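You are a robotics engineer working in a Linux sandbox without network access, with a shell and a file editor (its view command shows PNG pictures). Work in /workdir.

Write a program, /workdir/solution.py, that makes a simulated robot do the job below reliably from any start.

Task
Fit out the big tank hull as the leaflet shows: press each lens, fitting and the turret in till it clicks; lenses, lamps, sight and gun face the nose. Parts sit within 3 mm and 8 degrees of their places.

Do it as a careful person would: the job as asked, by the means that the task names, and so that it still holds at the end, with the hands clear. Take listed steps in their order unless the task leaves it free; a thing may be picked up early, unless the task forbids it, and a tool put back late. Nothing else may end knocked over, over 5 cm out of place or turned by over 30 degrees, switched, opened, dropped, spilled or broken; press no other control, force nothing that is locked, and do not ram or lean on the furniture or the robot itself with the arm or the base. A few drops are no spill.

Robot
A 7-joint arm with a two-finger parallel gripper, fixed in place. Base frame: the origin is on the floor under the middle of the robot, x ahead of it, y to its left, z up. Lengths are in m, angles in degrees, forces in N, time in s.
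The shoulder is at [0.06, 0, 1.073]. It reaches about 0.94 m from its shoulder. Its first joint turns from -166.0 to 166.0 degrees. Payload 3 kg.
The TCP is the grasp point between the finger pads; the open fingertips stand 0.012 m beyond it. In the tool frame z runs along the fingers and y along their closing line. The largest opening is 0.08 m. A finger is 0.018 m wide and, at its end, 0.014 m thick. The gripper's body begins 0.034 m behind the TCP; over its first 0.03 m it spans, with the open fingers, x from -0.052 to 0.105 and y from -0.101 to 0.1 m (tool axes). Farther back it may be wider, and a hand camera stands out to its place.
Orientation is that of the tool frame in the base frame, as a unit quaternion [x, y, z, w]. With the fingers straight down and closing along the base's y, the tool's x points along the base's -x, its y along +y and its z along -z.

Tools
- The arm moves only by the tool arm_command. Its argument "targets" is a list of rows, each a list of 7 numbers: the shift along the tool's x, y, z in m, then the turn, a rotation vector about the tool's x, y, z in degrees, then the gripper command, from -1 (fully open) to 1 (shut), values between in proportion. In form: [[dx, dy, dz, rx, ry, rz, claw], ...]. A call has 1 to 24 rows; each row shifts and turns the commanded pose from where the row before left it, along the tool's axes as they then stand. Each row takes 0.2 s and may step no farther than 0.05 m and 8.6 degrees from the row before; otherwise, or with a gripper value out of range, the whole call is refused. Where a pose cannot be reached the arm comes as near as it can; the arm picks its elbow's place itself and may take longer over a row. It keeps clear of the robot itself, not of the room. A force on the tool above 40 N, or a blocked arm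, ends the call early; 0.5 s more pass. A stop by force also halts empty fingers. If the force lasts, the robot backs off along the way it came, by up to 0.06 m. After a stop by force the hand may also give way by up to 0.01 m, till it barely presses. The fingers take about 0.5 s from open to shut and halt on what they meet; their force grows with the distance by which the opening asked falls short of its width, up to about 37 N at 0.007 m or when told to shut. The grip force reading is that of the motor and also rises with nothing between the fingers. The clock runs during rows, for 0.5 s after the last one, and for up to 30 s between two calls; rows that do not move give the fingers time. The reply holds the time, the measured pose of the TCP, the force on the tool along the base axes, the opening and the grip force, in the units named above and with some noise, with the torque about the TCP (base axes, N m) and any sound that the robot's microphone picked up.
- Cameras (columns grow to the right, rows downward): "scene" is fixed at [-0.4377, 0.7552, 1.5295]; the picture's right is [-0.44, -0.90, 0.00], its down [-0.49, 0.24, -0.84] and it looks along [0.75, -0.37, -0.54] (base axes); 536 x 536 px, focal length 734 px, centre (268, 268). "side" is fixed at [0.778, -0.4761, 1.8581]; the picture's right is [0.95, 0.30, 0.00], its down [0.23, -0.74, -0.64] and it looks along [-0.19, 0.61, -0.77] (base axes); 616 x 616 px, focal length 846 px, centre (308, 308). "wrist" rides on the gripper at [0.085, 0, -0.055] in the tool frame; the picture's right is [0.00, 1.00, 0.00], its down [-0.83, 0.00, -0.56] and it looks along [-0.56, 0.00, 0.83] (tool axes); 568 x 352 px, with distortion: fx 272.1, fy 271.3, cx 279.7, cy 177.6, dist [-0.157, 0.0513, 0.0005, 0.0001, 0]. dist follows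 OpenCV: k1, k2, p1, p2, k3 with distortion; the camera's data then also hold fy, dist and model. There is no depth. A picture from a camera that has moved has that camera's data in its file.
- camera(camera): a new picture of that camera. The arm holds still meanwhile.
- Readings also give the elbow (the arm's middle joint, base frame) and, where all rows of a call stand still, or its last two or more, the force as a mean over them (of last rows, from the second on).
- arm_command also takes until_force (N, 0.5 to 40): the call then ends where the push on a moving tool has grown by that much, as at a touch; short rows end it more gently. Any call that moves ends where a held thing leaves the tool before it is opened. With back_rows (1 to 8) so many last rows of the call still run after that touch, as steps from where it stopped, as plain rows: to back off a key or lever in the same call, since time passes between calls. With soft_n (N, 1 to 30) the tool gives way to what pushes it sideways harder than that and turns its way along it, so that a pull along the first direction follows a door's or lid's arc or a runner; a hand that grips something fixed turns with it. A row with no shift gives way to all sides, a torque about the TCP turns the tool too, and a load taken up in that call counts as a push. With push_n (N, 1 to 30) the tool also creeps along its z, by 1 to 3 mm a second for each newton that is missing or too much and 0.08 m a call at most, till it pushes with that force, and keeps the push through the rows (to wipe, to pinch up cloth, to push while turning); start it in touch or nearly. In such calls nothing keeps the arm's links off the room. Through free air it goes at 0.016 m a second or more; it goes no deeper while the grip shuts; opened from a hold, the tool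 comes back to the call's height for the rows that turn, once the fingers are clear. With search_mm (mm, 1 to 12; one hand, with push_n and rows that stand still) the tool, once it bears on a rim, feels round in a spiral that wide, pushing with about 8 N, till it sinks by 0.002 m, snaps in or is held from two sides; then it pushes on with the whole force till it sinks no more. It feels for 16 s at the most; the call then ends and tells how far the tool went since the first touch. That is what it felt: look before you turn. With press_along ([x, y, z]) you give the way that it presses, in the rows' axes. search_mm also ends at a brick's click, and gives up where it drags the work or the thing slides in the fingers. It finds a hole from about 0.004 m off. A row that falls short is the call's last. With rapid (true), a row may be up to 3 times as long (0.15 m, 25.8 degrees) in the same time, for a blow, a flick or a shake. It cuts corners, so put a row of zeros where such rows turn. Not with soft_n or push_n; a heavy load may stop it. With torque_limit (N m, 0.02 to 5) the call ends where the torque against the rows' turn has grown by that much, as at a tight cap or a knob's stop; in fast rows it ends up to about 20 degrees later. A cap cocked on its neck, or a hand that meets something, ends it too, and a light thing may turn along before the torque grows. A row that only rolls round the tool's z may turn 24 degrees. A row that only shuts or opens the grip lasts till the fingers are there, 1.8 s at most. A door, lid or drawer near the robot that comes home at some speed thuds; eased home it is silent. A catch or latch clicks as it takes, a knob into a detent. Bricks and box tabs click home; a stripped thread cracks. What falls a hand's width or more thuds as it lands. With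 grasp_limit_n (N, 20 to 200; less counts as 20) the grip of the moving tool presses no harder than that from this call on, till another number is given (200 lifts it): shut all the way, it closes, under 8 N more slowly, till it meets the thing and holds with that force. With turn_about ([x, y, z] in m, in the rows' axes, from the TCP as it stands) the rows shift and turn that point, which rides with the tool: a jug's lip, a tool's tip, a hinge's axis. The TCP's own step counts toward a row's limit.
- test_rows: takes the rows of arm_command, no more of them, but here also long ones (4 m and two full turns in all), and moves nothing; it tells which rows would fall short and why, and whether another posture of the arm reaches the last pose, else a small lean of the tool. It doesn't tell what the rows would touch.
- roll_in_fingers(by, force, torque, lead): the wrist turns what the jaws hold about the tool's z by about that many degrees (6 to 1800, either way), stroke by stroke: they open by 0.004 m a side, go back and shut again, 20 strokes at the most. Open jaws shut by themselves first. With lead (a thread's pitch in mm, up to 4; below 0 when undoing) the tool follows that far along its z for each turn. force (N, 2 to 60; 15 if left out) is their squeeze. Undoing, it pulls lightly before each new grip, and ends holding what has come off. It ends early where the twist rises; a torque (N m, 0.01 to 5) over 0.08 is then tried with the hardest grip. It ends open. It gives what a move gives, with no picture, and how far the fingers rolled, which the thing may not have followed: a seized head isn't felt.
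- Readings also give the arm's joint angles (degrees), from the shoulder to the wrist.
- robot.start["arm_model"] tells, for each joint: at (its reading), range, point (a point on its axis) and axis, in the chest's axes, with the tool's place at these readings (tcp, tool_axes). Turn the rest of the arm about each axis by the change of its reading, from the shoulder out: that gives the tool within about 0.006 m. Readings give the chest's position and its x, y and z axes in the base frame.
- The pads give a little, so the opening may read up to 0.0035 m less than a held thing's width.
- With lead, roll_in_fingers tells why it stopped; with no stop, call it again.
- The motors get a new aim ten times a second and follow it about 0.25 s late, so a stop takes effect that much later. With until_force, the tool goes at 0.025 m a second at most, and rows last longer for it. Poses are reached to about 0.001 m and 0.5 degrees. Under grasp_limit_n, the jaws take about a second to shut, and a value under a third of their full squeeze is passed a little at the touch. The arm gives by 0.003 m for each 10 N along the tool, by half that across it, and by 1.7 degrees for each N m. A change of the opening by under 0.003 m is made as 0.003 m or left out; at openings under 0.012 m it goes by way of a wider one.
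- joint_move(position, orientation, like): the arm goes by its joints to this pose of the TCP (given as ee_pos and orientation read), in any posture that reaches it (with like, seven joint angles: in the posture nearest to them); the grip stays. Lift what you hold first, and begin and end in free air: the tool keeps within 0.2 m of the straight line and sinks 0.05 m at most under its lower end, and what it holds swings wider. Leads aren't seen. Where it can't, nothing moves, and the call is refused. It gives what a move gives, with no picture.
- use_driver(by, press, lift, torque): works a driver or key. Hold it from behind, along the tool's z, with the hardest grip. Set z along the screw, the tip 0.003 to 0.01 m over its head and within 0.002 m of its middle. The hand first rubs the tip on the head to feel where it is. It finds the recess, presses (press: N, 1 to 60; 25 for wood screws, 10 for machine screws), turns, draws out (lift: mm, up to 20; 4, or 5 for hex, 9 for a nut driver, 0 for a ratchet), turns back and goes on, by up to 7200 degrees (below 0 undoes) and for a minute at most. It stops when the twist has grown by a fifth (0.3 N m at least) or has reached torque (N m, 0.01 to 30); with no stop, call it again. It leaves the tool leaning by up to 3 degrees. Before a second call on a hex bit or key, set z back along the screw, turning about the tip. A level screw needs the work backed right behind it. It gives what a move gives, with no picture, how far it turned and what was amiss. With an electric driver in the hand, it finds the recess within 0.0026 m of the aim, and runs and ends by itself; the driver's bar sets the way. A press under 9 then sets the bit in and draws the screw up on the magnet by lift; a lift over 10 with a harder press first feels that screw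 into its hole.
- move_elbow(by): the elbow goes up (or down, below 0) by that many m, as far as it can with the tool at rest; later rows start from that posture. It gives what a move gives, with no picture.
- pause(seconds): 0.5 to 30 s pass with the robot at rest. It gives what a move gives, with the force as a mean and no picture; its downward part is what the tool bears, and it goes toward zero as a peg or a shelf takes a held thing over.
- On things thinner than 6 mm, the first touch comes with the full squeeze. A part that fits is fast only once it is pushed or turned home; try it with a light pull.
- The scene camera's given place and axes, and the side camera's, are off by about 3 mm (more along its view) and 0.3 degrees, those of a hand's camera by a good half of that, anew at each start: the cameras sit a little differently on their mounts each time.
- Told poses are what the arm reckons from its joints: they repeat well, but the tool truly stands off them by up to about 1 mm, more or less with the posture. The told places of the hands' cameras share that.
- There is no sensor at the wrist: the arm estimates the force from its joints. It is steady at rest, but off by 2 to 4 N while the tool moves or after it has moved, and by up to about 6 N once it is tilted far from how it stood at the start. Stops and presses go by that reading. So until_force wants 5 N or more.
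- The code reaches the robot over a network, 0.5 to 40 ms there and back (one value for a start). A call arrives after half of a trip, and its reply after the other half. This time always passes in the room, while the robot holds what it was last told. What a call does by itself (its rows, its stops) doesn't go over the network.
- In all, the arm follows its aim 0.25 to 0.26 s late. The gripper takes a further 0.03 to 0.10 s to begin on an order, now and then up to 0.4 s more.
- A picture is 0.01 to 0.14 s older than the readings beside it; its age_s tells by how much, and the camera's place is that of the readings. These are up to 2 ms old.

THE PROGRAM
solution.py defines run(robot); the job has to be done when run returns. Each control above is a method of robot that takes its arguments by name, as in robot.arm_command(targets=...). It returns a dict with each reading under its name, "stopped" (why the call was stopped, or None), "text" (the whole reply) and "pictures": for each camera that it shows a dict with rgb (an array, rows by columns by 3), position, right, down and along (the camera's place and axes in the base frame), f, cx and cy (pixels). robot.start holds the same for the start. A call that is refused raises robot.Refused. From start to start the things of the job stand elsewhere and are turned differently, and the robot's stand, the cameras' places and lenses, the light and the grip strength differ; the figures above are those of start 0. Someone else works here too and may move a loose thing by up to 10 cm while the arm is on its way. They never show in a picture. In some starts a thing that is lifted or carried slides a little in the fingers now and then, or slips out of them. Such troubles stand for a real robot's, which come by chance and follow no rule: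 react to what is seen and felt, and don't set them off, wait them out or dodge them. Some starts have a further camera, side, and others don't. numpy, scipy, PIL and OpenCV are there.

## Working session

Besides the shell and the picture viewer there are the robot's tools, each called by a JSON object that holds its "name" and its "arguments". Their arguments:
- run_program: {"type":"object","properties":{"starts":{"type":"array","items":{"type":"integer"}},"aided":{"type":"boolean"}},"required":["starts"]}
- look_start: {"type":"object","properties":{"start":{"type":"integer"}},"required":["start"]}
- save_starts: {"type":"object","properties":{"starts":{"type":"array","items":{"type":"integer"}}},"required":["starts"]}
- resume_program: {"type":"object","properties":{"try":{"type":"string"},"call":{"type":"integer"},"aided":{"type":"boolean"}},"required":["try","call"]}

Start 0 reads:
t: 0.0
ee_pos: [0.4688, -0.1053, 1.0146]
orientation: [0.0, 1.0, 0.0, 0.0]
contact_force: [0.0, 0.0, 0.0]
wrist_torque: [0.0, 0.0, 0.0]
opening: 0.08
finger_force: 0.0
joint angles: [1.4, -18.1, -15.7, 146.4, -6.2, 51.2, -9.7]
elbow: [0.0383, -0.0231, 1.398]
chest position: [-0.0001, -0.0001, 1.0729]
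chest axes: [[1.0, 0.0, 0.0], [0.0, 1.0, 0.0], [0.0, 0.0, 1.0]]
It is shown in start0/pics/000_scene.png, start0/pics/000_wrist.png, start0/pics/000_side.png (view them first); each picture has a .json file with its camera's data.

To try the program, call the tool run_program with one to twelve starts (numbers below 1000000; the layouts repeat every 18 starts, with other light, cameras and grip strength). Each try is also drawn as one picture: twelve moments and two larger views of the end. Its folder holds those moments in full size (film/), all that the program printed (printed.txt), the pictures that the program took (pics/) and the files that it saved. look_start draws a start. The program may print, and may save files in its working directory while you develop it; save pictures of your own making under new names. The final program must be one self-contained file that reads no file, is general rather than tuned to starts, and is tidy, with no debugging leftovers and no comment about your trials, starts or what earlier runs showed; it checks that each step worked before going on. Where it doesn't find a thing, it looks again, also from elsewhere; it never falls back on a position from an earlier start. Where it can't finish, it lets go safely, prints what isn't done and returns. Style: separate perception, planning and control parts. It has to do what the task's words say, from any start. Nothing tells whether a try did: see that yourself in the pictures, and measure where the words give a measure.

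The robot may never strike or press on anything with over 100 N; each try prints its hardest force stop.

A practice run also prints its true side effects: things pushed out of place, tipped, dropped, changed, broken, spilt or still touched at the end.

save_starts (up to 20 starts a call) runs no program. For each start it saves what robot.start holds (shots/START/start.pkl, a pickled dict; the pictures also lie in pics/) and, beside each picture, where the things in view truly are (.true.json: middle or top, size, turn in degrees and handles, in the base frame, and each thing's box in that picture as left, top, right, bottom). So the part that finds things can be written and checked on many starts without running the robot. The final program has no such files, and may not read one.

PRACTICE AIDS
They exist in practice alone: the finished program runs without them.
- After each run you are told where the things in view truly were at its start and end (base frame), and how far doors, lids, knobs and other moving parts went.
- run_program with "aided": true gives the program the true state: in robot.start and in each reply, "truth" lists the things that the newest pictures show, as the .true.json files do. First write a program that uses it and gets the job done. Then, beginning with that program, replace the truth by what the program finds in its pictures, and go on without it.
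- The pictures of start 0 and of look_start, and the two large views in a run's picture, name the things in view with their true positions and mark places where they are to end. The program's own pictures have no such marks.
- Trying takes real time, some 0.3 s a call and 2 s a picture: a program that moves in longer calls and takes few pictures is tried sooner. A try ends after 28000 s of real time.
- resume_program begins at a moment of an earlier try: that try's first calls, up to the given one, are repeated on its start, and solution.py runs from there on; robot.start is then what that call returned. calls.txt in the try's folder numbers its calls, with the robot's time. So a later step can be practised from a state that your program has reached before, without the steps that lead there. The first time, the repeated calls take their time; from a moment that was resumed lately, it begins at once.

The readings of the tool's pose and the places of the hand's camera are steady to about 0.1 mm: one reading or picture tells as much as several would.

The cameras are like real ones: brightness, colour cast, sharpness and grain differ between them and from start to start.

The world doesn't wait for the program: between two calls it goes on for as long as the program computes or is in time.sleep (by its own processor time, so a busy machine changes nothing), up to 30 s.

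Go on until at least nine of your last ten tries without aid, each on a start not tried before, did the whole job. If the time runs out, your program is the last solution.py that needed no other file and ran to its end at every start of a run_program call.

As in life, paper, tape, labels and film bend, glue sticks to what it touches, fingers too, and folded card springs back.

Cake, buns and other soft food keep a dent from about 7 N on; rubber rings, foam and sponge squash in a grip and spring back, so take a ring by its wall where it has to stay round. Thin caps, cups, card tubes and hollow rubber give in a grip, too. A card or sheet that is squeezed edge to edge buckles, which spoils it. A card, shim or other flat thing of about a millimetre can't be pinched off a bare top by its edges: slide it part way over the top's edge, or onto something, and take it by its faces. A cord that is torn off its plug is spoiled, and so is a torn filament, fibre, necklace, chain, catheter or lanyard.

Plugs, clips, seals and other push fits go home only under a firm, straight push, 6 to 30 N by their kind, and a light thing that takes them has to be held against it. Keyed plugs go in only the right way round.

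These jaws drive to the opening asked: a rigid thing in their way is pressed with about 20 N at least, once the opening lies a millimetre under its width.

```bash
cd /workdir; ls -laR . | head -50; cat start0/pics/*.json; nproc; free -g; python3 -c "import cv2, scipy, numpy; print(cv2.__version__, scipy.__version__, numpy.__version__)"; pip list 2>/dev/null
```

```text
.:
total 16
drwxr-xr-x  4 agent agent 4096 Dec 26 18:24 .
drwxr-xr-x 22 root  root  4096 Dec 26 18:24 ..
drwxr-xr-x  2 agent agent 4096 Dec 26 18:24 pics
drwxr-xr-x  3 agent agent 4096 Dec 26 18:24 start0

./pics:
total 8
drwxr-xr-x 2 agent agent 4096 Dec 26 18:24 .
drwxr-xr-x 4 agent agent 4096 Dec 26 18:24 ..

./start0:
total 12
drwxr-xr-x 3 agent agent 4096 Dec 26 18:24 .
drwxr-xr-x 4 agent agent 4096 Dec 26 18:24 ..
drwxr-xr-x 2 agent agent 4096 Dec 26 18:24 pics

./start0/pics:
total 1268
drwxr-xr-x 2 agent agent   4096 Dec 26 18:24 .
drwxr-xr-x 3 agent agent   4096 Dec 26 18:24 ..
-rw-r--r-- 1 agent agent    198 Jan  1  1970 000_scene.json
-rw-r--r-- 1 agent agent 425468 Jan  1  1970 000_scene.png
-rw-r--r-- 1 agent agent    195 Jan  1  1970 000_side.json
-rw-r--r-- 1 agent agent 607281 Jan  1  1970 000_side.png
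-rw-r--r-- 1 agent agent    271 Jan  1  1970 000_wrist.json
-rw-r--r-- 1 agent agent 241059 Jan  1  1970 000_wrist.png
{"position": [-0.4377, 0.7552, 1.5295], "right": [-0.4398, -0.8981, 0.0], "down": [-0.4873, 0.2386, -0.84], "along": [0.7544, -0.3695, -0.5426], "f": 734.2, "cx": 268.0, "cy": 268.0, "age_s": 0.055}{"position": [0.778, -0.4761, 1.8581], "right": [0.9538, 0.3004, 0.0], "down": [0.2317, -0.7358, -0.6364], "along": [-0.1911, 0.607, -0.7714], "f": 846.2, "cx": 308.0, "cy": 308.0, "age_s": 0.06}{"position": [0.3841, -0.1037, 1.0696], "right": [-0.0004, 1.0, -0.0], "down": [0.8273, 0.0004, 0.5617], "along": [0.5617, 0.0002, -0.8273], "f": 272.1, "cx": 279.7, "cy": 177.6, "fy": 271.3, "dist": [-0.157, 0.0513, 0.0005, 0.0001, 0], "model": "radial", "age_s": 0.048}2
               total        used        free      shared  buff/cache   available
Mem:               3           0           3           0           0           3
Swap:              0           0           0
4.12.0 1.16.1 2.3.5
```

View /workdir/start0/pics/000_scene.png

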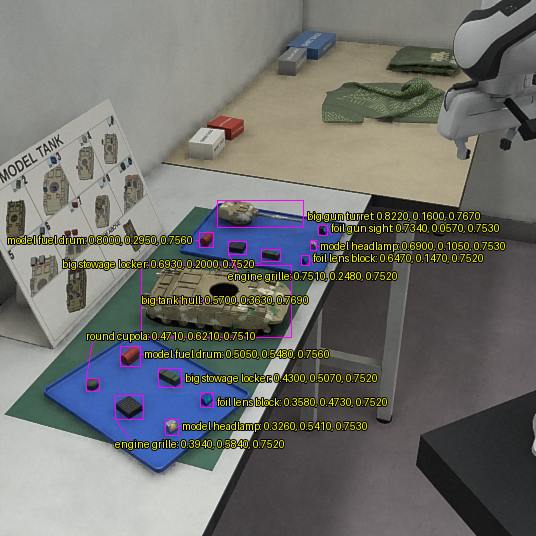

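View /workdir/start0/pics/000_wrist.png

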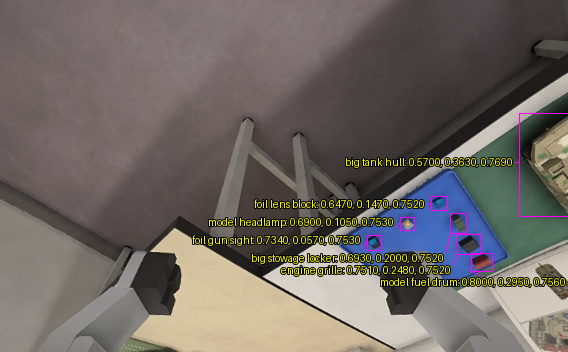

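View /workdir/start0/pics/000_side.png

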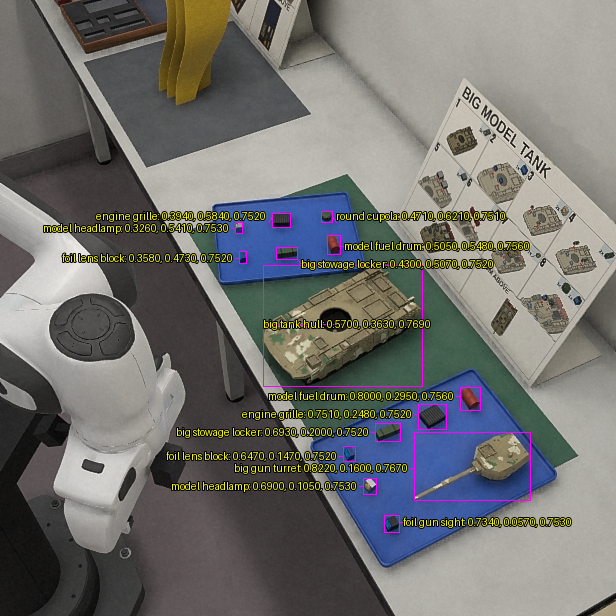

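{"name": "save_starts", "arguments": {"starts": [0,1,2,3,4,5,6,7,8,9,10,11,12,13,14,15,16,17]}}

```text
shots/0: start.pkl, pics/000_scene.true.json, pics/000_wrist.true.json, pics/000_side.true.json
shots/1: start.pkl, pics/000_scene.true.json, pics/000_wrist.true.json, pics/000_side.true.json
shots/2: start.pkl, pics/000_scene.true.json, pics/000_wrist.true.json, pics/000_side.true.json
shots/3: start.pkl, pics/000_scene.true.json, pics/000_wrist.true.json, pics/000_side.true.json
shots/4: start.pkl, pics/000_scene.true.json, pics/000_wrist.true.json, pics/000_side.true.json
shots/5: start.pkl, pics/000_scene.true.json, pics/000_wrist.true.json, pics/000_side.true.json
shots/6: start.pkl, pics/000_scene.true.json, pics/000_wrist.true.json, pics/000_side.true.json
shots/7: start.pkl, pics/000_scene.true.json, pics/000_wrist.true.json, pics/000_side.true.json
shots/8: start.pkl, pics/000_scene.true.json, pics/000_wrist.true.json, pics/000_side.true.json
shots/9: start.pkl, pics/000_scene.true.json, pics/000_wrist.true.json, pics/000_side.true.json
shots/10: start.pkl, pics/000_scene.true.json, pics/000_wrist.true.json, pics/000_side.true.json
shots/11: start.pkl, pics/000_scene.true.json, pics/000_wrist.true.json, pics/000_side.true.json
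shots/12: start.pkl, pics/000_scene.true.json, pics/000_wrist.true.json, pics/000_side.true.json
shots/13: start.pkl, pics/000_scene.true.json, pics/000_wrist.true.json, pics/000_side.true.json
shots/14: start.pkl, pics/000_scene.true.json, pics/000_wrist.true.json, pics/000_side.true.json
shots/15: start.pkl, pics/000_scene.true.json, pics/000_wrist.true.json, pics/000_side.true.json
shots/16: start.pkl, pics/000_scene.true.json, pics/000_wrist.true.json, pics/000_side.true.json
shots/17: start.pkl, pics/000_scene.true.json, pics/000_wrist.true.json, pics/000_side.true.json
```

```bash
cd /workdir; ls -R shots/0 shots/1; cat shots/0/pics/000_side.true.json; echo; python3 -c "
import pickle
d=pickle.load(open('shots/0/start.pkl','rb'))
for k,v in d.items():
    if k=='pictures':
        for c,p in v.items(): print(c,{a:(b if a!='rgb' else b.shape) for a,b in p.items()})
    else: print(k,v)
"
```

```text
shots/0:
pics
start.pkl

shots/0/pics:
000_scene.json
000_scene.png
000_scene.true.json
000_side.json
000_side.png
000_side.true.json
000_wrist.json
000_wrist.png
000_wrist.true.json

shots/1:
pics
start.pkl

shots/1/pics:
000_scene.json
000_scene.png
000_scene.true.json
000_side.json
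000_side.png
000_side.true.json
000_wrist.json
000_wrist.png
000_wrist.true.json
{"time_s": 0.0, "things": [{"name": "big tank hull", "centre": [0.57, 0.363, 0.769], "size": [0.12, 0.25, 0.056], "yaw": -37.0, "tilt": 0, "foot_top_z": [0.742, 0.797], "box": [263, 265, 422, 386]}, {"name": "foil lens block", "centre": [0.358, 0.473, 0.752], "size": [0.016, 0.011, 0.014], "yaw": -61.0, "tilt": 0, "foot_top_z": [0.745, 0.759], "box": [239, 251, 246, 263]}, {"name": "foil lens block", "centre": [0.647, 0.147, 0.752], "size": [0.016, 0.011, 0.014], "yaw": -51.0, "tilt": 0, "foot_top_z": [0.745, 0.759], "box": [343, 446, 355, 461]}, {"name": "model headlamp", "centre": [0.326, 0.541, 0.753], "size": [0.014, 0.012, 0.015], "yaw": -73.0, "tilt": 0, "foot_top_z": [0.745, 0.76], "box": [235, 222, 242, 233]}, {"name": "model headlamp", "centre": [0.69, 0.105, 0.753], "size": [0.014, 0.012, 0.015], "yaw": -35.0, "tilt": 0, "foot_top_z": [0.745, 0.76], "box": [363, 478, 376, 494]}, {"name": "big stowage locker", "centre": [0.43, 0.507, 0.752], "size": [0.012, 0.036, 0.014], "yaw": -62.0, "tilt": 0, "foot_top_z": [0.745, 0.759], "box": [276, 247, 297, 259]}, {"name": "big stowage locker", "centre": [0.693, 0.2, 0.752], "size": [0.012, 0.036, 0.014], "yaw": -49.0, "tilt": 0, "foot_top_z": [0.745, 0.759], "box": [375, 423, 400, 441]}, {"name": "engine grille", "centre": [0.394, 0.584, 0.752], "size": [0.026, 0.032, 0.012], "yaw": -70.0, "tilt": 0, "foot_top_z": [0.745, 0.758], "box": [272, 213, 290, 227]}, {"name": "engine grille", "centre": [0.751, 0.248, 0.752], "size": [0.026, 0.032, 0.012], "yaw": -41.0, "tilt": 0, "foot_top_z": [0.745, 0.758], "box": [418, 404, 446, 429]}, {"name": "model fuel drum", "centre": [0.505, 0.548, 0.756], "size": [0.03, 0.017, 0.021], "yaw": -59.0, "tilt":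 0, "foot_top_z": [0.745, 0.767], "box": [327, 235, 340, 254]}, {"name": "model fuel drum", "centre": [0.8, 0.295, 0.756], "size": [0.03, 0.017, 0.021], "yaw": -50.0, "tilt": 0, "foot_top_z": [0.745, 0.767], "box": [460, 387, 480, 410]}, {"name": "big gun turret", "centre": [0.822, 0.16, 0.767], "size": [0.056, 0.184, 0.044], "yaw": -45.0, "tilt": 0, "foot_top_z": [0.745, 0.789], "box": [414, 432, 530, 500]}, {"name": "foil gun sight", "centre": [0.734, 0.057, 0.753], "size": [0.014, 0.016, 0.015], "yaw": -50.0, "tilt": 0, "foot_top_z": [0.745, 0.76], "box": [384, 515, 399, 532]}, {"name": "round cupola", "centre": [0.471, 0.621, 0.751], "size": [0.019, 0.019, 0.012], "yaw": -65.0, "tilt": 0, "foot_top_z": [0.745, 0.757], "box": [321, 211, 332, 222]}]}
stopped None
text t: 0.0
ee_pos: [0.4688, -0.1053, 1.0146]
orientation: [0.0, 1.0, 0.0, 0.0]
contact_force: [0.0, 0.0, 0.0]
wrist_torque: [0.0, 0.0, 0.0]
opening: 0.08
finger_force: 0.0
joint angles: [1.4, -18.1, -15.7, 146.4, -6.2, 51.2, -9.7]
elbow: [0.0383, -0.0231, 1.398]
chest position: [-0.0001, -0.0001, 1.0729]
chest axes: [[1.0, 0.0, 0.0], [0.0, 1.0, 0.0], [0.0, 0.0, 1.0]]
t 0.0
ee_pos [0.4688, -0.1053, 1.0146]
orientation [0.0, 1.0, 0.0, 0.0]
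contact_force [0.0, 0.0, 0.0]
wrist_torque [0.0, 0.0, 0.0]
opening 0.08
finger_force 0.0
joint angles [1.4, -18.1, -15.7, 146.4, -6.2, 51.2, -9.7]
elbow [0.0383, -0.0231, 1.398]
chest position [-0.0001, -0.0001, 1.0729]
chest axes [[1.0, 0.0, 0.0], [0.0, 1.0, 0.0], [0.0, 0.0, 1.0]]
scene {'position': array([-0.4377,  0.7552,  1.5295]), 'right': array([-0.4398, -0.8981,  0.    ]), 'down': array([-0.4873,  0.2386, -0.84  ]), 'along': array([ 0.7544, -0.3695, -0.5426]), 'f': 734.2, 'cx': 268.0, 'cy': 268.0, 'age_s': 0.055, 'rgb': (536, 536, 3)}
wrist {'position': array([ 0.3841, -0.1037,  1.0696]), 'right': array([-4.e-04,  1.e+00, -0.e+00]), 'down': array([8.273e-01, 4.000e-04, 5.617e-01]), 'along': array([ 5.617e-01,  2.000e-04, -8.273e-01]), 'f': 272.1, 'cx': 279.7, 'cy': 177.6, 'fy': 271.3, 'dist': array([-1.57e-01,  5.13e-02,  5.00e-04,  1.00e-04,  0.00e+00]), 'model': 'radial', 'age_s': 0.048, 'rgb': (352, 568, 3)}
side {'position': array([ 0.778 , -0.4761,  1.8581]), 'right': array([0.9538, 0.3004, 0.    ]), 'down': array([ 0.2317, -0.7358, -0.6364]), 'along': array([-0.1911,  0.607 , -0.7714]), 'f': 846.2, 'cx': 308.0, 'cy': 308.0, 'age_s': 0.06, 'rgb': (616, 616, 3)}
arm_model {'at': [1.43, -18.12, -15.72, 146.42, -6.21, 51.23, -9.67], 'range': [[-164.0, 164.0], [-99.0, 99.0], [-164.0, 164.0], [6.0, 174.0], [-164.0, 164.0], [-33.0, 179.0], [-209.0, 119.0]], 'point': [[0.06, 0.0, 0.0], [0.06, 0.0, 0.0], [-0.0382, -0.0024, 0.3003], [0.0378, -0.0229, 0.325], [0.3821, -0.0906, 0.1485], [0.3821, -0.0906, 0.1485], [0.4688, -0.1053, 0.0415]], 'axis': [[0.0, 0.0, 1.0], [-0.0249, 0.9997, 0.0], [-0.3109, -0.0077, 0.9504], [0.2335, 0.9687, 0.0843], [0.7686, -0.1308, -0.6262], [0.1678, 0.9858, 0.0], [0.0, 0.0, -1.0]], 'slides': [False, False, False, False, False, False, False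], 'tcp': [0.4688, -0.1053, -0.0585], 'tool_axes': [[-1.0, -0.0001, 0.0], [-0.0001, 1.0, 0.0], [0.0, 0.0, -1.0]]}
```

```bash
cd /workdir; mkdir -p v; python3 -c "
import pickle,json,cv2,numpy as np
ims=[];ims2=[]
for s in range(18):
    d=pickle.load(open(f'shots/{s}/start.pkl','rb'))
    print(s,d['ee_pos'],d['orientation'],d['chest position'],d['joint angles'])
    for c in ['scene','side','wrist']:
        if c in d:
            p=d[c]; print('   ',c,p['rgb'].shape,p['position'],p['along'],p['f'],p['cx'],p['cy'],p.get('dist'))
    t=json.load(open(f'shots/{s}/pics/000_side.true.json'))['things']
    print('   ',[(x['name'],x['centre'],x['yaw']) for x in t if 'hull' in x['name'] or 'turret' in x['name']], len(t))
    a=cv2.resize(d['scene']['rgb'],(600,600)); cv2.putText(a,str(s),(5,30),0,1,(255,0,0),2); ims.append(a)
    a=cv2.resize(d['side']['rgb'],(600,600)); cv2.putText(a,str(s),(5,30),0,1,(255,0,0),2); ims2.append(a)
for n,I in (('scene',ims),('side',ims2)):
  for k in range(2):
    m=np.vstack([np.hstack(I[k*9+r*3:k*9+r*3+3]) for r in range(3)])
    cv2.imwrite(f'v/{n}{k}.png',m[...,::-1])
"
```

```text
0 [0.4688, -0.1053, 1.0146] [0.0, 1.0, 0.0, 0.0] [-0.0001, -0.0001, 1.0729] [1.4, -18.1, -15.7, 146.4, -6.2, 51.2, -9.7]
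    [('big tank hull', [0.57, 0.363, 0.769], -37.0), ('big gun turret', [0.822, 0.16, 0.767], -45.0)] 14Traceback (most recent call last):
  File "<string>", line 12, in <module>
    a=cv2.resize(d['scene']['rgb'],(600,600)); cv2.putText(a,str(s),(5,30),0,1,(255,0,0),2); ims.append(a)
                 ~^^^^^^^^^
KeyError: 'scene'
```

```bash
cd /workdir; mkdir -p v; python3 -c "
import pickle,json,cv2,numpy as np
ims=[];ims2=[]
for s in range(18):
    d=pickle.load(open(f'shots/{s}/start.pkl','rb'))
    print(s,d['ee_pos'],d['orientation'],d['chest position'],d['joint angles'])
    P=d['pictures']
    for c in ['scene','side','wrist']:
        if c in P:
            p=P[c]; print('   ',c,p['rgb'].shape,p['position'],p['along'],p['f'],p['cx'],p['cy'],p.get('dist',''))
    t=json.load(open(f'shots/{s}/pics/000_side.true.json'))['things']
    print('   ',[(x['name'],x['centre'],x['yaw']) for x in t if 'hull' in x['name'] or 'turret' in x['name']], len(t))
    a=cv2.resize(P['scene']['rgb'],(600,600)); cv2.putText(a,str(s),(5,30),0,1,(255,0,0),2); ims.append(a)
    a=cv2.resize(P['side']['rgb'],(600,600)); cv2.putText(a,str(s),(5,30),0,1,(255,0,0),2); ims2.append(a)
for n,I in (('scene',ims),('side',ims2)):
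  for k in range(2):
    m=np.vstack([np.hstack(I[k*9+r*3:k*9+r*3+3]) for r in range(3)])
    cv2.imwrite(f'v/{n}{k}.png',m[...,::-1])
"
```

```text
0 [0.4688, -0.1053, 1.0146] [0.0, 1.0, 0.0, 0.0] [-0.0001, -0.0001, 1.0729] [1.4, -18.1, -15.7, 146.4, -6.2, 51.2, -9.7]
    scene (536, 536, 3) [-0.4377  0.7552  1.5295] [ 0.7544 -0.3695 -0.5426] 734.2 268.0 268.0 
    side (616, 616, 3) [ 0.778  -0.4761  1.8581] [-0.1911  0.607  -0.7714] 846.2 308.0 308.0 
    wrist (352, 568, 3) [ 0.3841 -0.1037  1.0696] [ 5.617e-01  2.000e-04 -8.273e-01] 272.1 279.7 177.6 [-1.57e-01  5.13e-02  5.00e-04  1.00e-04  0.00e+00]
    [('big tank hull', [0.57, 0.363, 0.769], -37.0), ('big gun turret', [0.822, 0.16, 0.767], -45.0)] 14
1 [0.2036, 0.4121, 1.0221] [-0.001, 1.0, 0.0, 0.0] [-0.0, -0.0001, 1.0731] [70.5, -15.6, 0.3, 143.4, 0.1, 52.2, 70.7]
    scene (536, 536, 3) [0.458  0.1367 1.7701] [ 0.1191  0.1458 -0.9821] 653.3 268.0 268.0 
    side (616, 616, 3) [ 0.845  -0.5568  1.7414] [-0.1994  0.6634 -0.7212] 840.0 308.0 308.0 
    wrist (352, 568, 3) [0.1197 0.412  1.0771] [ 0.5619  0.0009 -0.8273] 272.1 279.7 177.6 [-1.57e-01  5.13e-02  5.00e-04  1.00e-04  0.00e+00]
    [('big tank hull', [0.606, 0.281, 0.769], 131.0), ('big gun turret', [0.82, 0.127, 0.767], -42.0)] 15
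2 [-0.0077, 0.3943, 1.0647] [0.001, 1.0, 0.0, 0.0] [-0.0001, -0.0001, 1.073] [59.8, -32.0, 36.9, 144.9, 20.9, 63.2, 82.6]
    scene (536, 536, 3) [-0.4587  0.1936  1.175 ] [ 0.8149  0.4109 -0.4087] 597.1 268.0 268.0 
    side (616, 616, 3) [0.9427 0.2215 1.3762] [-0.7235  0.3489 -0.5956] 623.9 308.0 308.0 
    wrist (352, 568, 3) [-0.0936  0.3934  1.1197] [ 5.632e-01 -1.000e-04 -8.263e-01] 272.1 279.7 177.6 [-1.57e-01  5.13e-02  5.00e-04  1.00e-04  0.00e+00]
    [('big tank hull', [0.26, 0.603, 0.769], 10.0), ('big gun turret', [0.562, 0.631, 0.767], 6.0)] 15
3 [0.401, 0.0239, 1.031] [0.0, 1.0, 0.0, 0.0] [0.0, 0.0002, 1.073] [3.5, -34.9, 0.5, 158.1, 0.3, 56.8, 3.7]
    scene (536, 536, 3) [-0.1124  0.2858  1.4813] [ 0.7207 -0.0672 -0.69  ] 691.5 268.0 268.0 
    side (616, 616, 3) [ 0.9327 -0.3915  1.4813] [-0.3677  0.6181 -0.6948] 673.2 308.0 308.0 
    wrist (352, 568, 3) [0.3157 0.0226 1.086 ] [ 5.622e-01 -8.000e-04 -8.270e-01] 272.1 279.7 177.6 [-1.57e-01  5.13e-02  5.00e-04  1.00e-04  0.00e+00]
    [('big tank hull', [0.609, 0.222, 0.769], -47.0), ('big gun turret', [0.835, 0.037, 0.767], -37.0)] 14
4 [0.4113, 0.3795, 1.0064] [0.0, 1.0, 0.0, 0.0] [0.0001, 0.0, 1.0731] [47.0, -0.7, 0.2, 129.6, 0.0, 51.2, 47.2]
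    scene (536, 536, 3) [ 0.9281 -0.3658  1.4218] [-0.3225  0.6875 -0.6507] 557.6 268.0 268.0 
    side (616, 616, 3) [ 0.7065 -1.0465  1.8537] [-0.0613  0.7965 -0.6016] 846.2 308.0 308.0 
    wrist (352, 568, 3) [0.3273 0.379  1.0615] [ 5.615e-01 -4.000e-04 -8.275e-01] 272.1 279.7 177.6 [-1.57e-01  5.13e-02  5.00e-04  1.00e-04  0.00e+00]
    [('big tank hull', [0.663, 0.305, 0.769], 124.0), ('big gun turret', [0.891, 0.147, 0.767], -40.0)] 15
5 [0.378, 0.2872, 1.012] [0.0, 1.0, 0.0, 0.0] [-0.0001, -0.0001, 1.0731] [41.8, -16.1, 0.3, 145.6, 0.1, 50.5, 42.1]
    scene (536, 536, 3) [-0.1804  0.026   1.3923] [ 0.5626  0.5888 -0.5803] 661.6 268.0 268.0 
    side (616, 616, 3) [1.0028 0.206  1.3923] [-0.6998  0.4009 -0.5913] 712.6 308.0 308.0 
    wrist (352, 568, 3) [0.2933 0.2886 1.0672] [ 0.5634 -0.0014 -0.8262] 272.1 279.7 177.6 [-1.57e-01  5.13e-02  5.00e-04  1.00e-04  0.00e+00]
    [('big tank hull', [0.321, 0.624, 0.769], 5.0), ('big gun turret', [0.623, 0.627, 0.767], -7.0)] 14
6 [0.462, 0.0293, 1.0516] [0.0, 1.0, 0.0, 0.001] [0.0001, 0.0001, 1.073] [3.5, -24.0, 0.7, 146.5, 0.3, 57.4, 3.9]
    scene (536, 536, 3) [ 0.4539 -0.8109  1.5088] [ 0.1605  0.6584 -0.7354] 576.9 268.0 268.0 
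    side (616, 616, 3) [-0.0839 -1.1633  2.0181] [ 0.3959  0.5912 -0.7026] 846.2 308.0 308.0 
    wrist (352, 568, 3) [0.3755 0.0288 1.1066] [ 0.5634  0.0025 -0.8261] 272.1 279.7 177.6 [-1.57e-01  5.13e-02  5.00e-04  1.00e-04  0.00e+00]
    [('big tank hull', [0.635, -0.21, 0.769], -79.0), ('big gun turret', [0.653, -0.496, 0.767], -91.0)] 15
7 [0.4289, -0.0837, 1.0839] [0.0, 1.0, 0.0, -0.001] [0.0001, -0.0, 1.073] [-11.1, -30.7, -1.5, 146.9, -0.9, 63.8, -12.1]
    scene (536, 536, 3) [-0.4793  0.3084  1.665 ] [ 0.8081  0.017  -0.5888] 736.3 268.0 268.0 
    side (616, 616, 3) [ 0.7975 -0.4403  1.4627] [-0.2281  0.7434 -0.6287] 584.3 308.0 308.0 
    wrist (352, 568, 3) [ 0.3435 -0.0852  1.1388] [ 0.5622 -0.0014 -0.827 ] 272.1 279.7 177.6 [-1.57e-01  5.13e-02  5.00e-04  1.00e-04  0.00e+00]
    [('big tank hull', [0.654, 0.384, 0.769], -51.0), ('big gun turret', [0.893, 0.162, 0.767], -46.0)] 14
8 [0.1247, 0.4661, 1.0242] [0.001, 1.0, 0.0, -0.001] [-0.0001, -0.0001, 1.0729] [75.8, -9.9, 6.2, 137.1, 1.4, 52.7, 81.1]
    scene (536, 536, 3) [ 0.9945 -0.3844  1.1266] [-0.5568  0.7762 -0.2959] 628.6 268.0 268.0 
    side (616, 616, 3) [ 0.6252 -0.1928  1.658 ] [-0.1823  0.5001 -0.8466] 610.9 308.0 308.0 
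    wrist (352, 568, 3) [0.0416 0.466  1.0793] [ 0.5597 -0.0022 -0.8287] 272.1 279.7 177.6 [-1.57e-01  5.13e-02  5.00e-04  1.00e-04  0.00e+00]
    [('big tank hull', [0.505, 0.32, 0.769], -50.0), ('big gun turret', [0.741, 0.127, 0.767], -55.0)] 15
9 [0.0334, 0.547, 1.0064] [0.002, 1.0, 0.0, 0.0] [-0.0001, 0.0001, 1.0729] [92.8, 4.2, 0.0, 123.4, 0.1, 52.4, 92.9]
    scene (536, 536, 3) [0.8727 0.3267 1.4879] [-0.6459  0.2758 -0.7119] 572.2 268.0 268.0 
    side (616, 616, 3) [ 1.0187 -0.1701  2.1335] [-0.4588  0.4533 -0.7643] 846.2 308.0 308.0 
    wrist (352, 568, 3) [-0.0525  0.5468  1.0617] [ 0.5624 -0.0026 -0.8269] 272.1 279.7 177.6 [-1.57e-01  5.13e-02  5.00e-04  1.00e-04  0.00e+00]
    [('big tank hull', [0.288, 0.658, 0.769], 11.0), ('big gun turret', [0.567, 0.665, 0.767], -6.0)] 15
10 [0.405, 0.3868, 1.0082] [0.001, 1.0, 0.001, 0.001] [0.0001, -0.0001, 1.0729] [47.8, -0.8, 0.5, 129.4, 0.0, 51.3, 48.3]
    scene (536, 536, 3) [ 0.8607 -0.3658  1.4894] [-0.2772  0.6429 -0.714 ] 592.0 268.0 268.0 
    side (616, 616, 3) [ 1.1157 -0.9653  1.873 ] [-0.3132  0.7214 -0.6177] 846.2 308.0 308.0 
    wrist (352, 568, 3) [0.3196 0.3879 1.0632] [ 0.5631  0.001  -0.8264] 272.1 279.7 177.6 [-1.57e-01  5.13e-02  5.00e-04  1.00e-04  0.00e+00]
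    [('big tank hull', [0.669, 0.305, 0.769], 149.0), ('big gun turret', [0.874, 0.078, 0.767], -45.0)] 15
11 [0.3405, 0.4414, 1.0389] [0.0, 1.0, -0.001, 0.0] [-0.0001, -0.0001, 1.073] [56.6, -2.1, 1.0, 126.1, 0.1, 56.1, 57.5]
    scene (536, 536, 3) [ 0.9975 -0.3286  1.3423] [-0.3785  0.7283 -0.5712] 554.6 268.0 268.0 
    side (616, 616, 3) [ 1.319  -0.9004  1.706 ] [-0.413   0.7472 -0.5207] 846.2 308.0 308.0 
    wrist (352, 568, 3) [0.2556 0.4402 1.0938] [ 5.615e-01 -1.000e-04 -8.274e-01] 272.1 279.7 177.6 [-1.57e-01  5.13e-02  5.00e-04  1.00e-04  0.00e+00]
    [('big tank hull', [0.674, 0.337, 0.769], -44.0), ('big gun turret', [0.895, 0.192, 0.767], -39.0)] 15
12 [0.3948, 0.1741, 1.0347] [0.0, 1.0, 0.0, 0.0] [0.0, -0.0, 1.0731] [25.4, -27.7, 2.0, 152.2, 1.1, 55.5, 26.6]
    scene (536, 536, 3) [-0.1651  0.3289  1.4023] [ 0.808   0.0538 -0.5868] 736.3 268.0 268.0 
    side (616, 616, 3) [ 0.8001 -0.358   1.4023] [-0.2177  0.7593 -0.6132] 729.1 308.0 308.0 
    wrist (352, 568, 3) [0.3115 0.1748 1.0898] [ 5.621e-01 -8.000e-04 -8.271e-01] 272.1 279.7 177.6 [-1.57e-01  5.13e-02  5.00e-04  1.00e-04  0.00e+00]
    [('big tank hull', [0.612, 0.403, 0.769], -61.0), ('big gun turret', [0.825, 0.186, 0.767], -47.0)] 14
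13 [0.3184, 0.4433, 1.0679] [0.0, 1.0, 0.0, 0.0] [-0.0, -0.0001, 1.0729] [57.9, -5.6, 1.8, 125.6, 0.2, 60.0, 59.7]
    scene (536, 536, 3) [ 1.0187 -0.5867  1.6915] [-0.3304  0.6904 -0.6436] 736.3 268.0 268.0 
    side (616, 616, 3) [0.374  0.7867 1.6138] [ 0.2597 -0.4738 -0.8415] 732.5 308.0 308.0 
    wrist (352, 568, 3) [0.235  0.4434 1.1229] [ 0.5627 -0.0014 -0.8267] 272.1 279.7 177.6 [-1.57e-01  5.13e-02  5.00e-04  1.00e-04  0.00e+00]
    [('big tank hull', [0.636, 0.348, 0.769], 124.0), ('big gun turret', [0.87, 0.139, 0.767], -60.0)] 15
14 [0.3859, 0.054, 1.0888] [0.0, 1.0, 0.0, 0.0] [-0.0, 0.0003, 1.0728] [14.5, -41.0, -4.5, 153.2, -3.2, 67.7, 12.3]
    scene (536, 536, 3) [-0.0901  0.2755  1.47  ] [ 0.764   0.0292 -0.6446] 540.1 268.0 268.0 
    side (616, 616, 3) [ 0.8098 -0.281   1.5455] [-0.2692  0.5938 -0.7582] 655.6 308.0 308.0 
    wrist (352, 568, 3) [0.3007 0.0552 1.1439] [ 5.630e-01  3.000e-04 -8.265e-01] 272.1 279.7 177.6 [-1.57e-01  5.13e-02  5.00e-04  1.00e-04  0.00e+00]
    [('big tank hull', [0.633, 0.341, 0.769], -44.0), ('big gun turret', [0.85, 0.135, 0.767], -46.0)] 14
15 [0.452, -0.0992, 1.1083] [0.002, 1.0, 0.001, -0.002] [-0.0, -0.0, 1.073] [-11.5, -26.7, -2.4, 140.1, -1.1, 66.9, -13.0]
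    scene (536, 536, 3) [-0.0041  0.5293  1.575 ] [ 0.5732 -0.2804 -0.7699] 469.2 268.0 268.0 
    side (616, 616, 3) [ 0.7388 -0.2817  1.575 ] [-0.2113  0.614  -0.7605] 614.8 308.0 308.0 
    wrist (352, 568, 3) [ 0.3659 -0.1     1.1638] [ 5.584e-01 -7.000e-04 -8.296e-01] 272.1 279.7 177.6 [-1.57e-01  5.13e-02  5.00e-04  1.00e-04  0.00e+00]
    [('big tank hull', [0.616, 0.327, 0.769], 136.0), ('big gun turret', [0.838, 0.195, 0.767], -41.0)] 14
16 [0.4073, 0.2638, 1.0456] [0.0, 1.0, 0.0, 0.0] [-0.0001, -0.0, 1.0731] [35.4, -17.5, 1.7, 141.5, 0.6, 56.0, 36.7]
    scene (536, 536, 3) [ 0.8926 -0.6055  1.1627] [-0.3101  0.8867 -0.3428] 610.9 268.0 268.0 
    side (616, 616, 3) [ 0.7508 -0.5481  1.9094] [-0.1353  0.5715 -0.8094] 846.2 308.0 308.0 
    wrist (352, 568, 3) [0.3229 0.2652 1.101 ] [ 5.624e-01  5.000e-04 -8.268e-01] 272.1 279.7 177.6 [-1.57e-01  5.13e-02  5.00e-04  1.00e-04  0.00e+00]
    [('big tank hull', [0.612, 0.26, 0.769], -46.0), ('big gun turret', [0.831, 0.025, 0.767], -41.0)] 15
17 [0.4962, -0.0184, 1.0786] [0.0, 1.0, 0.0, 0.0] [-0.0001, 0.0002, 1.073] [-0.3, -19.5, -1.9, 138.3, -0.7, 61.3, -1.8]
    scene (536, 536, 3) [0.0687 0.4471 1.5555] [ 0.5758 -0.209  -0.7904] 526.7 268.0 268.0 
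    side (616, 616, 3) [ 0.6422 -0.2922  1.5414] [ 0.0192  0.6573 -0.7534] 776.9 308.0 308.0 
    wrist (352, 568, 3) [ 0.411  -0.0195  1.1338] [ 5.611e-01 -2.000e-04 -8.277e-01] 272.1 279.7 177.6 [-1.57e-01  5.13e-02  5.00e-04  1.00e-04  0.00e+00]
    [('big tank hull', [0.623, 0.342, 0.769], -41.0), ('big gun turret', [0.852, 0.186, 0.767], -39.0)] 14
```

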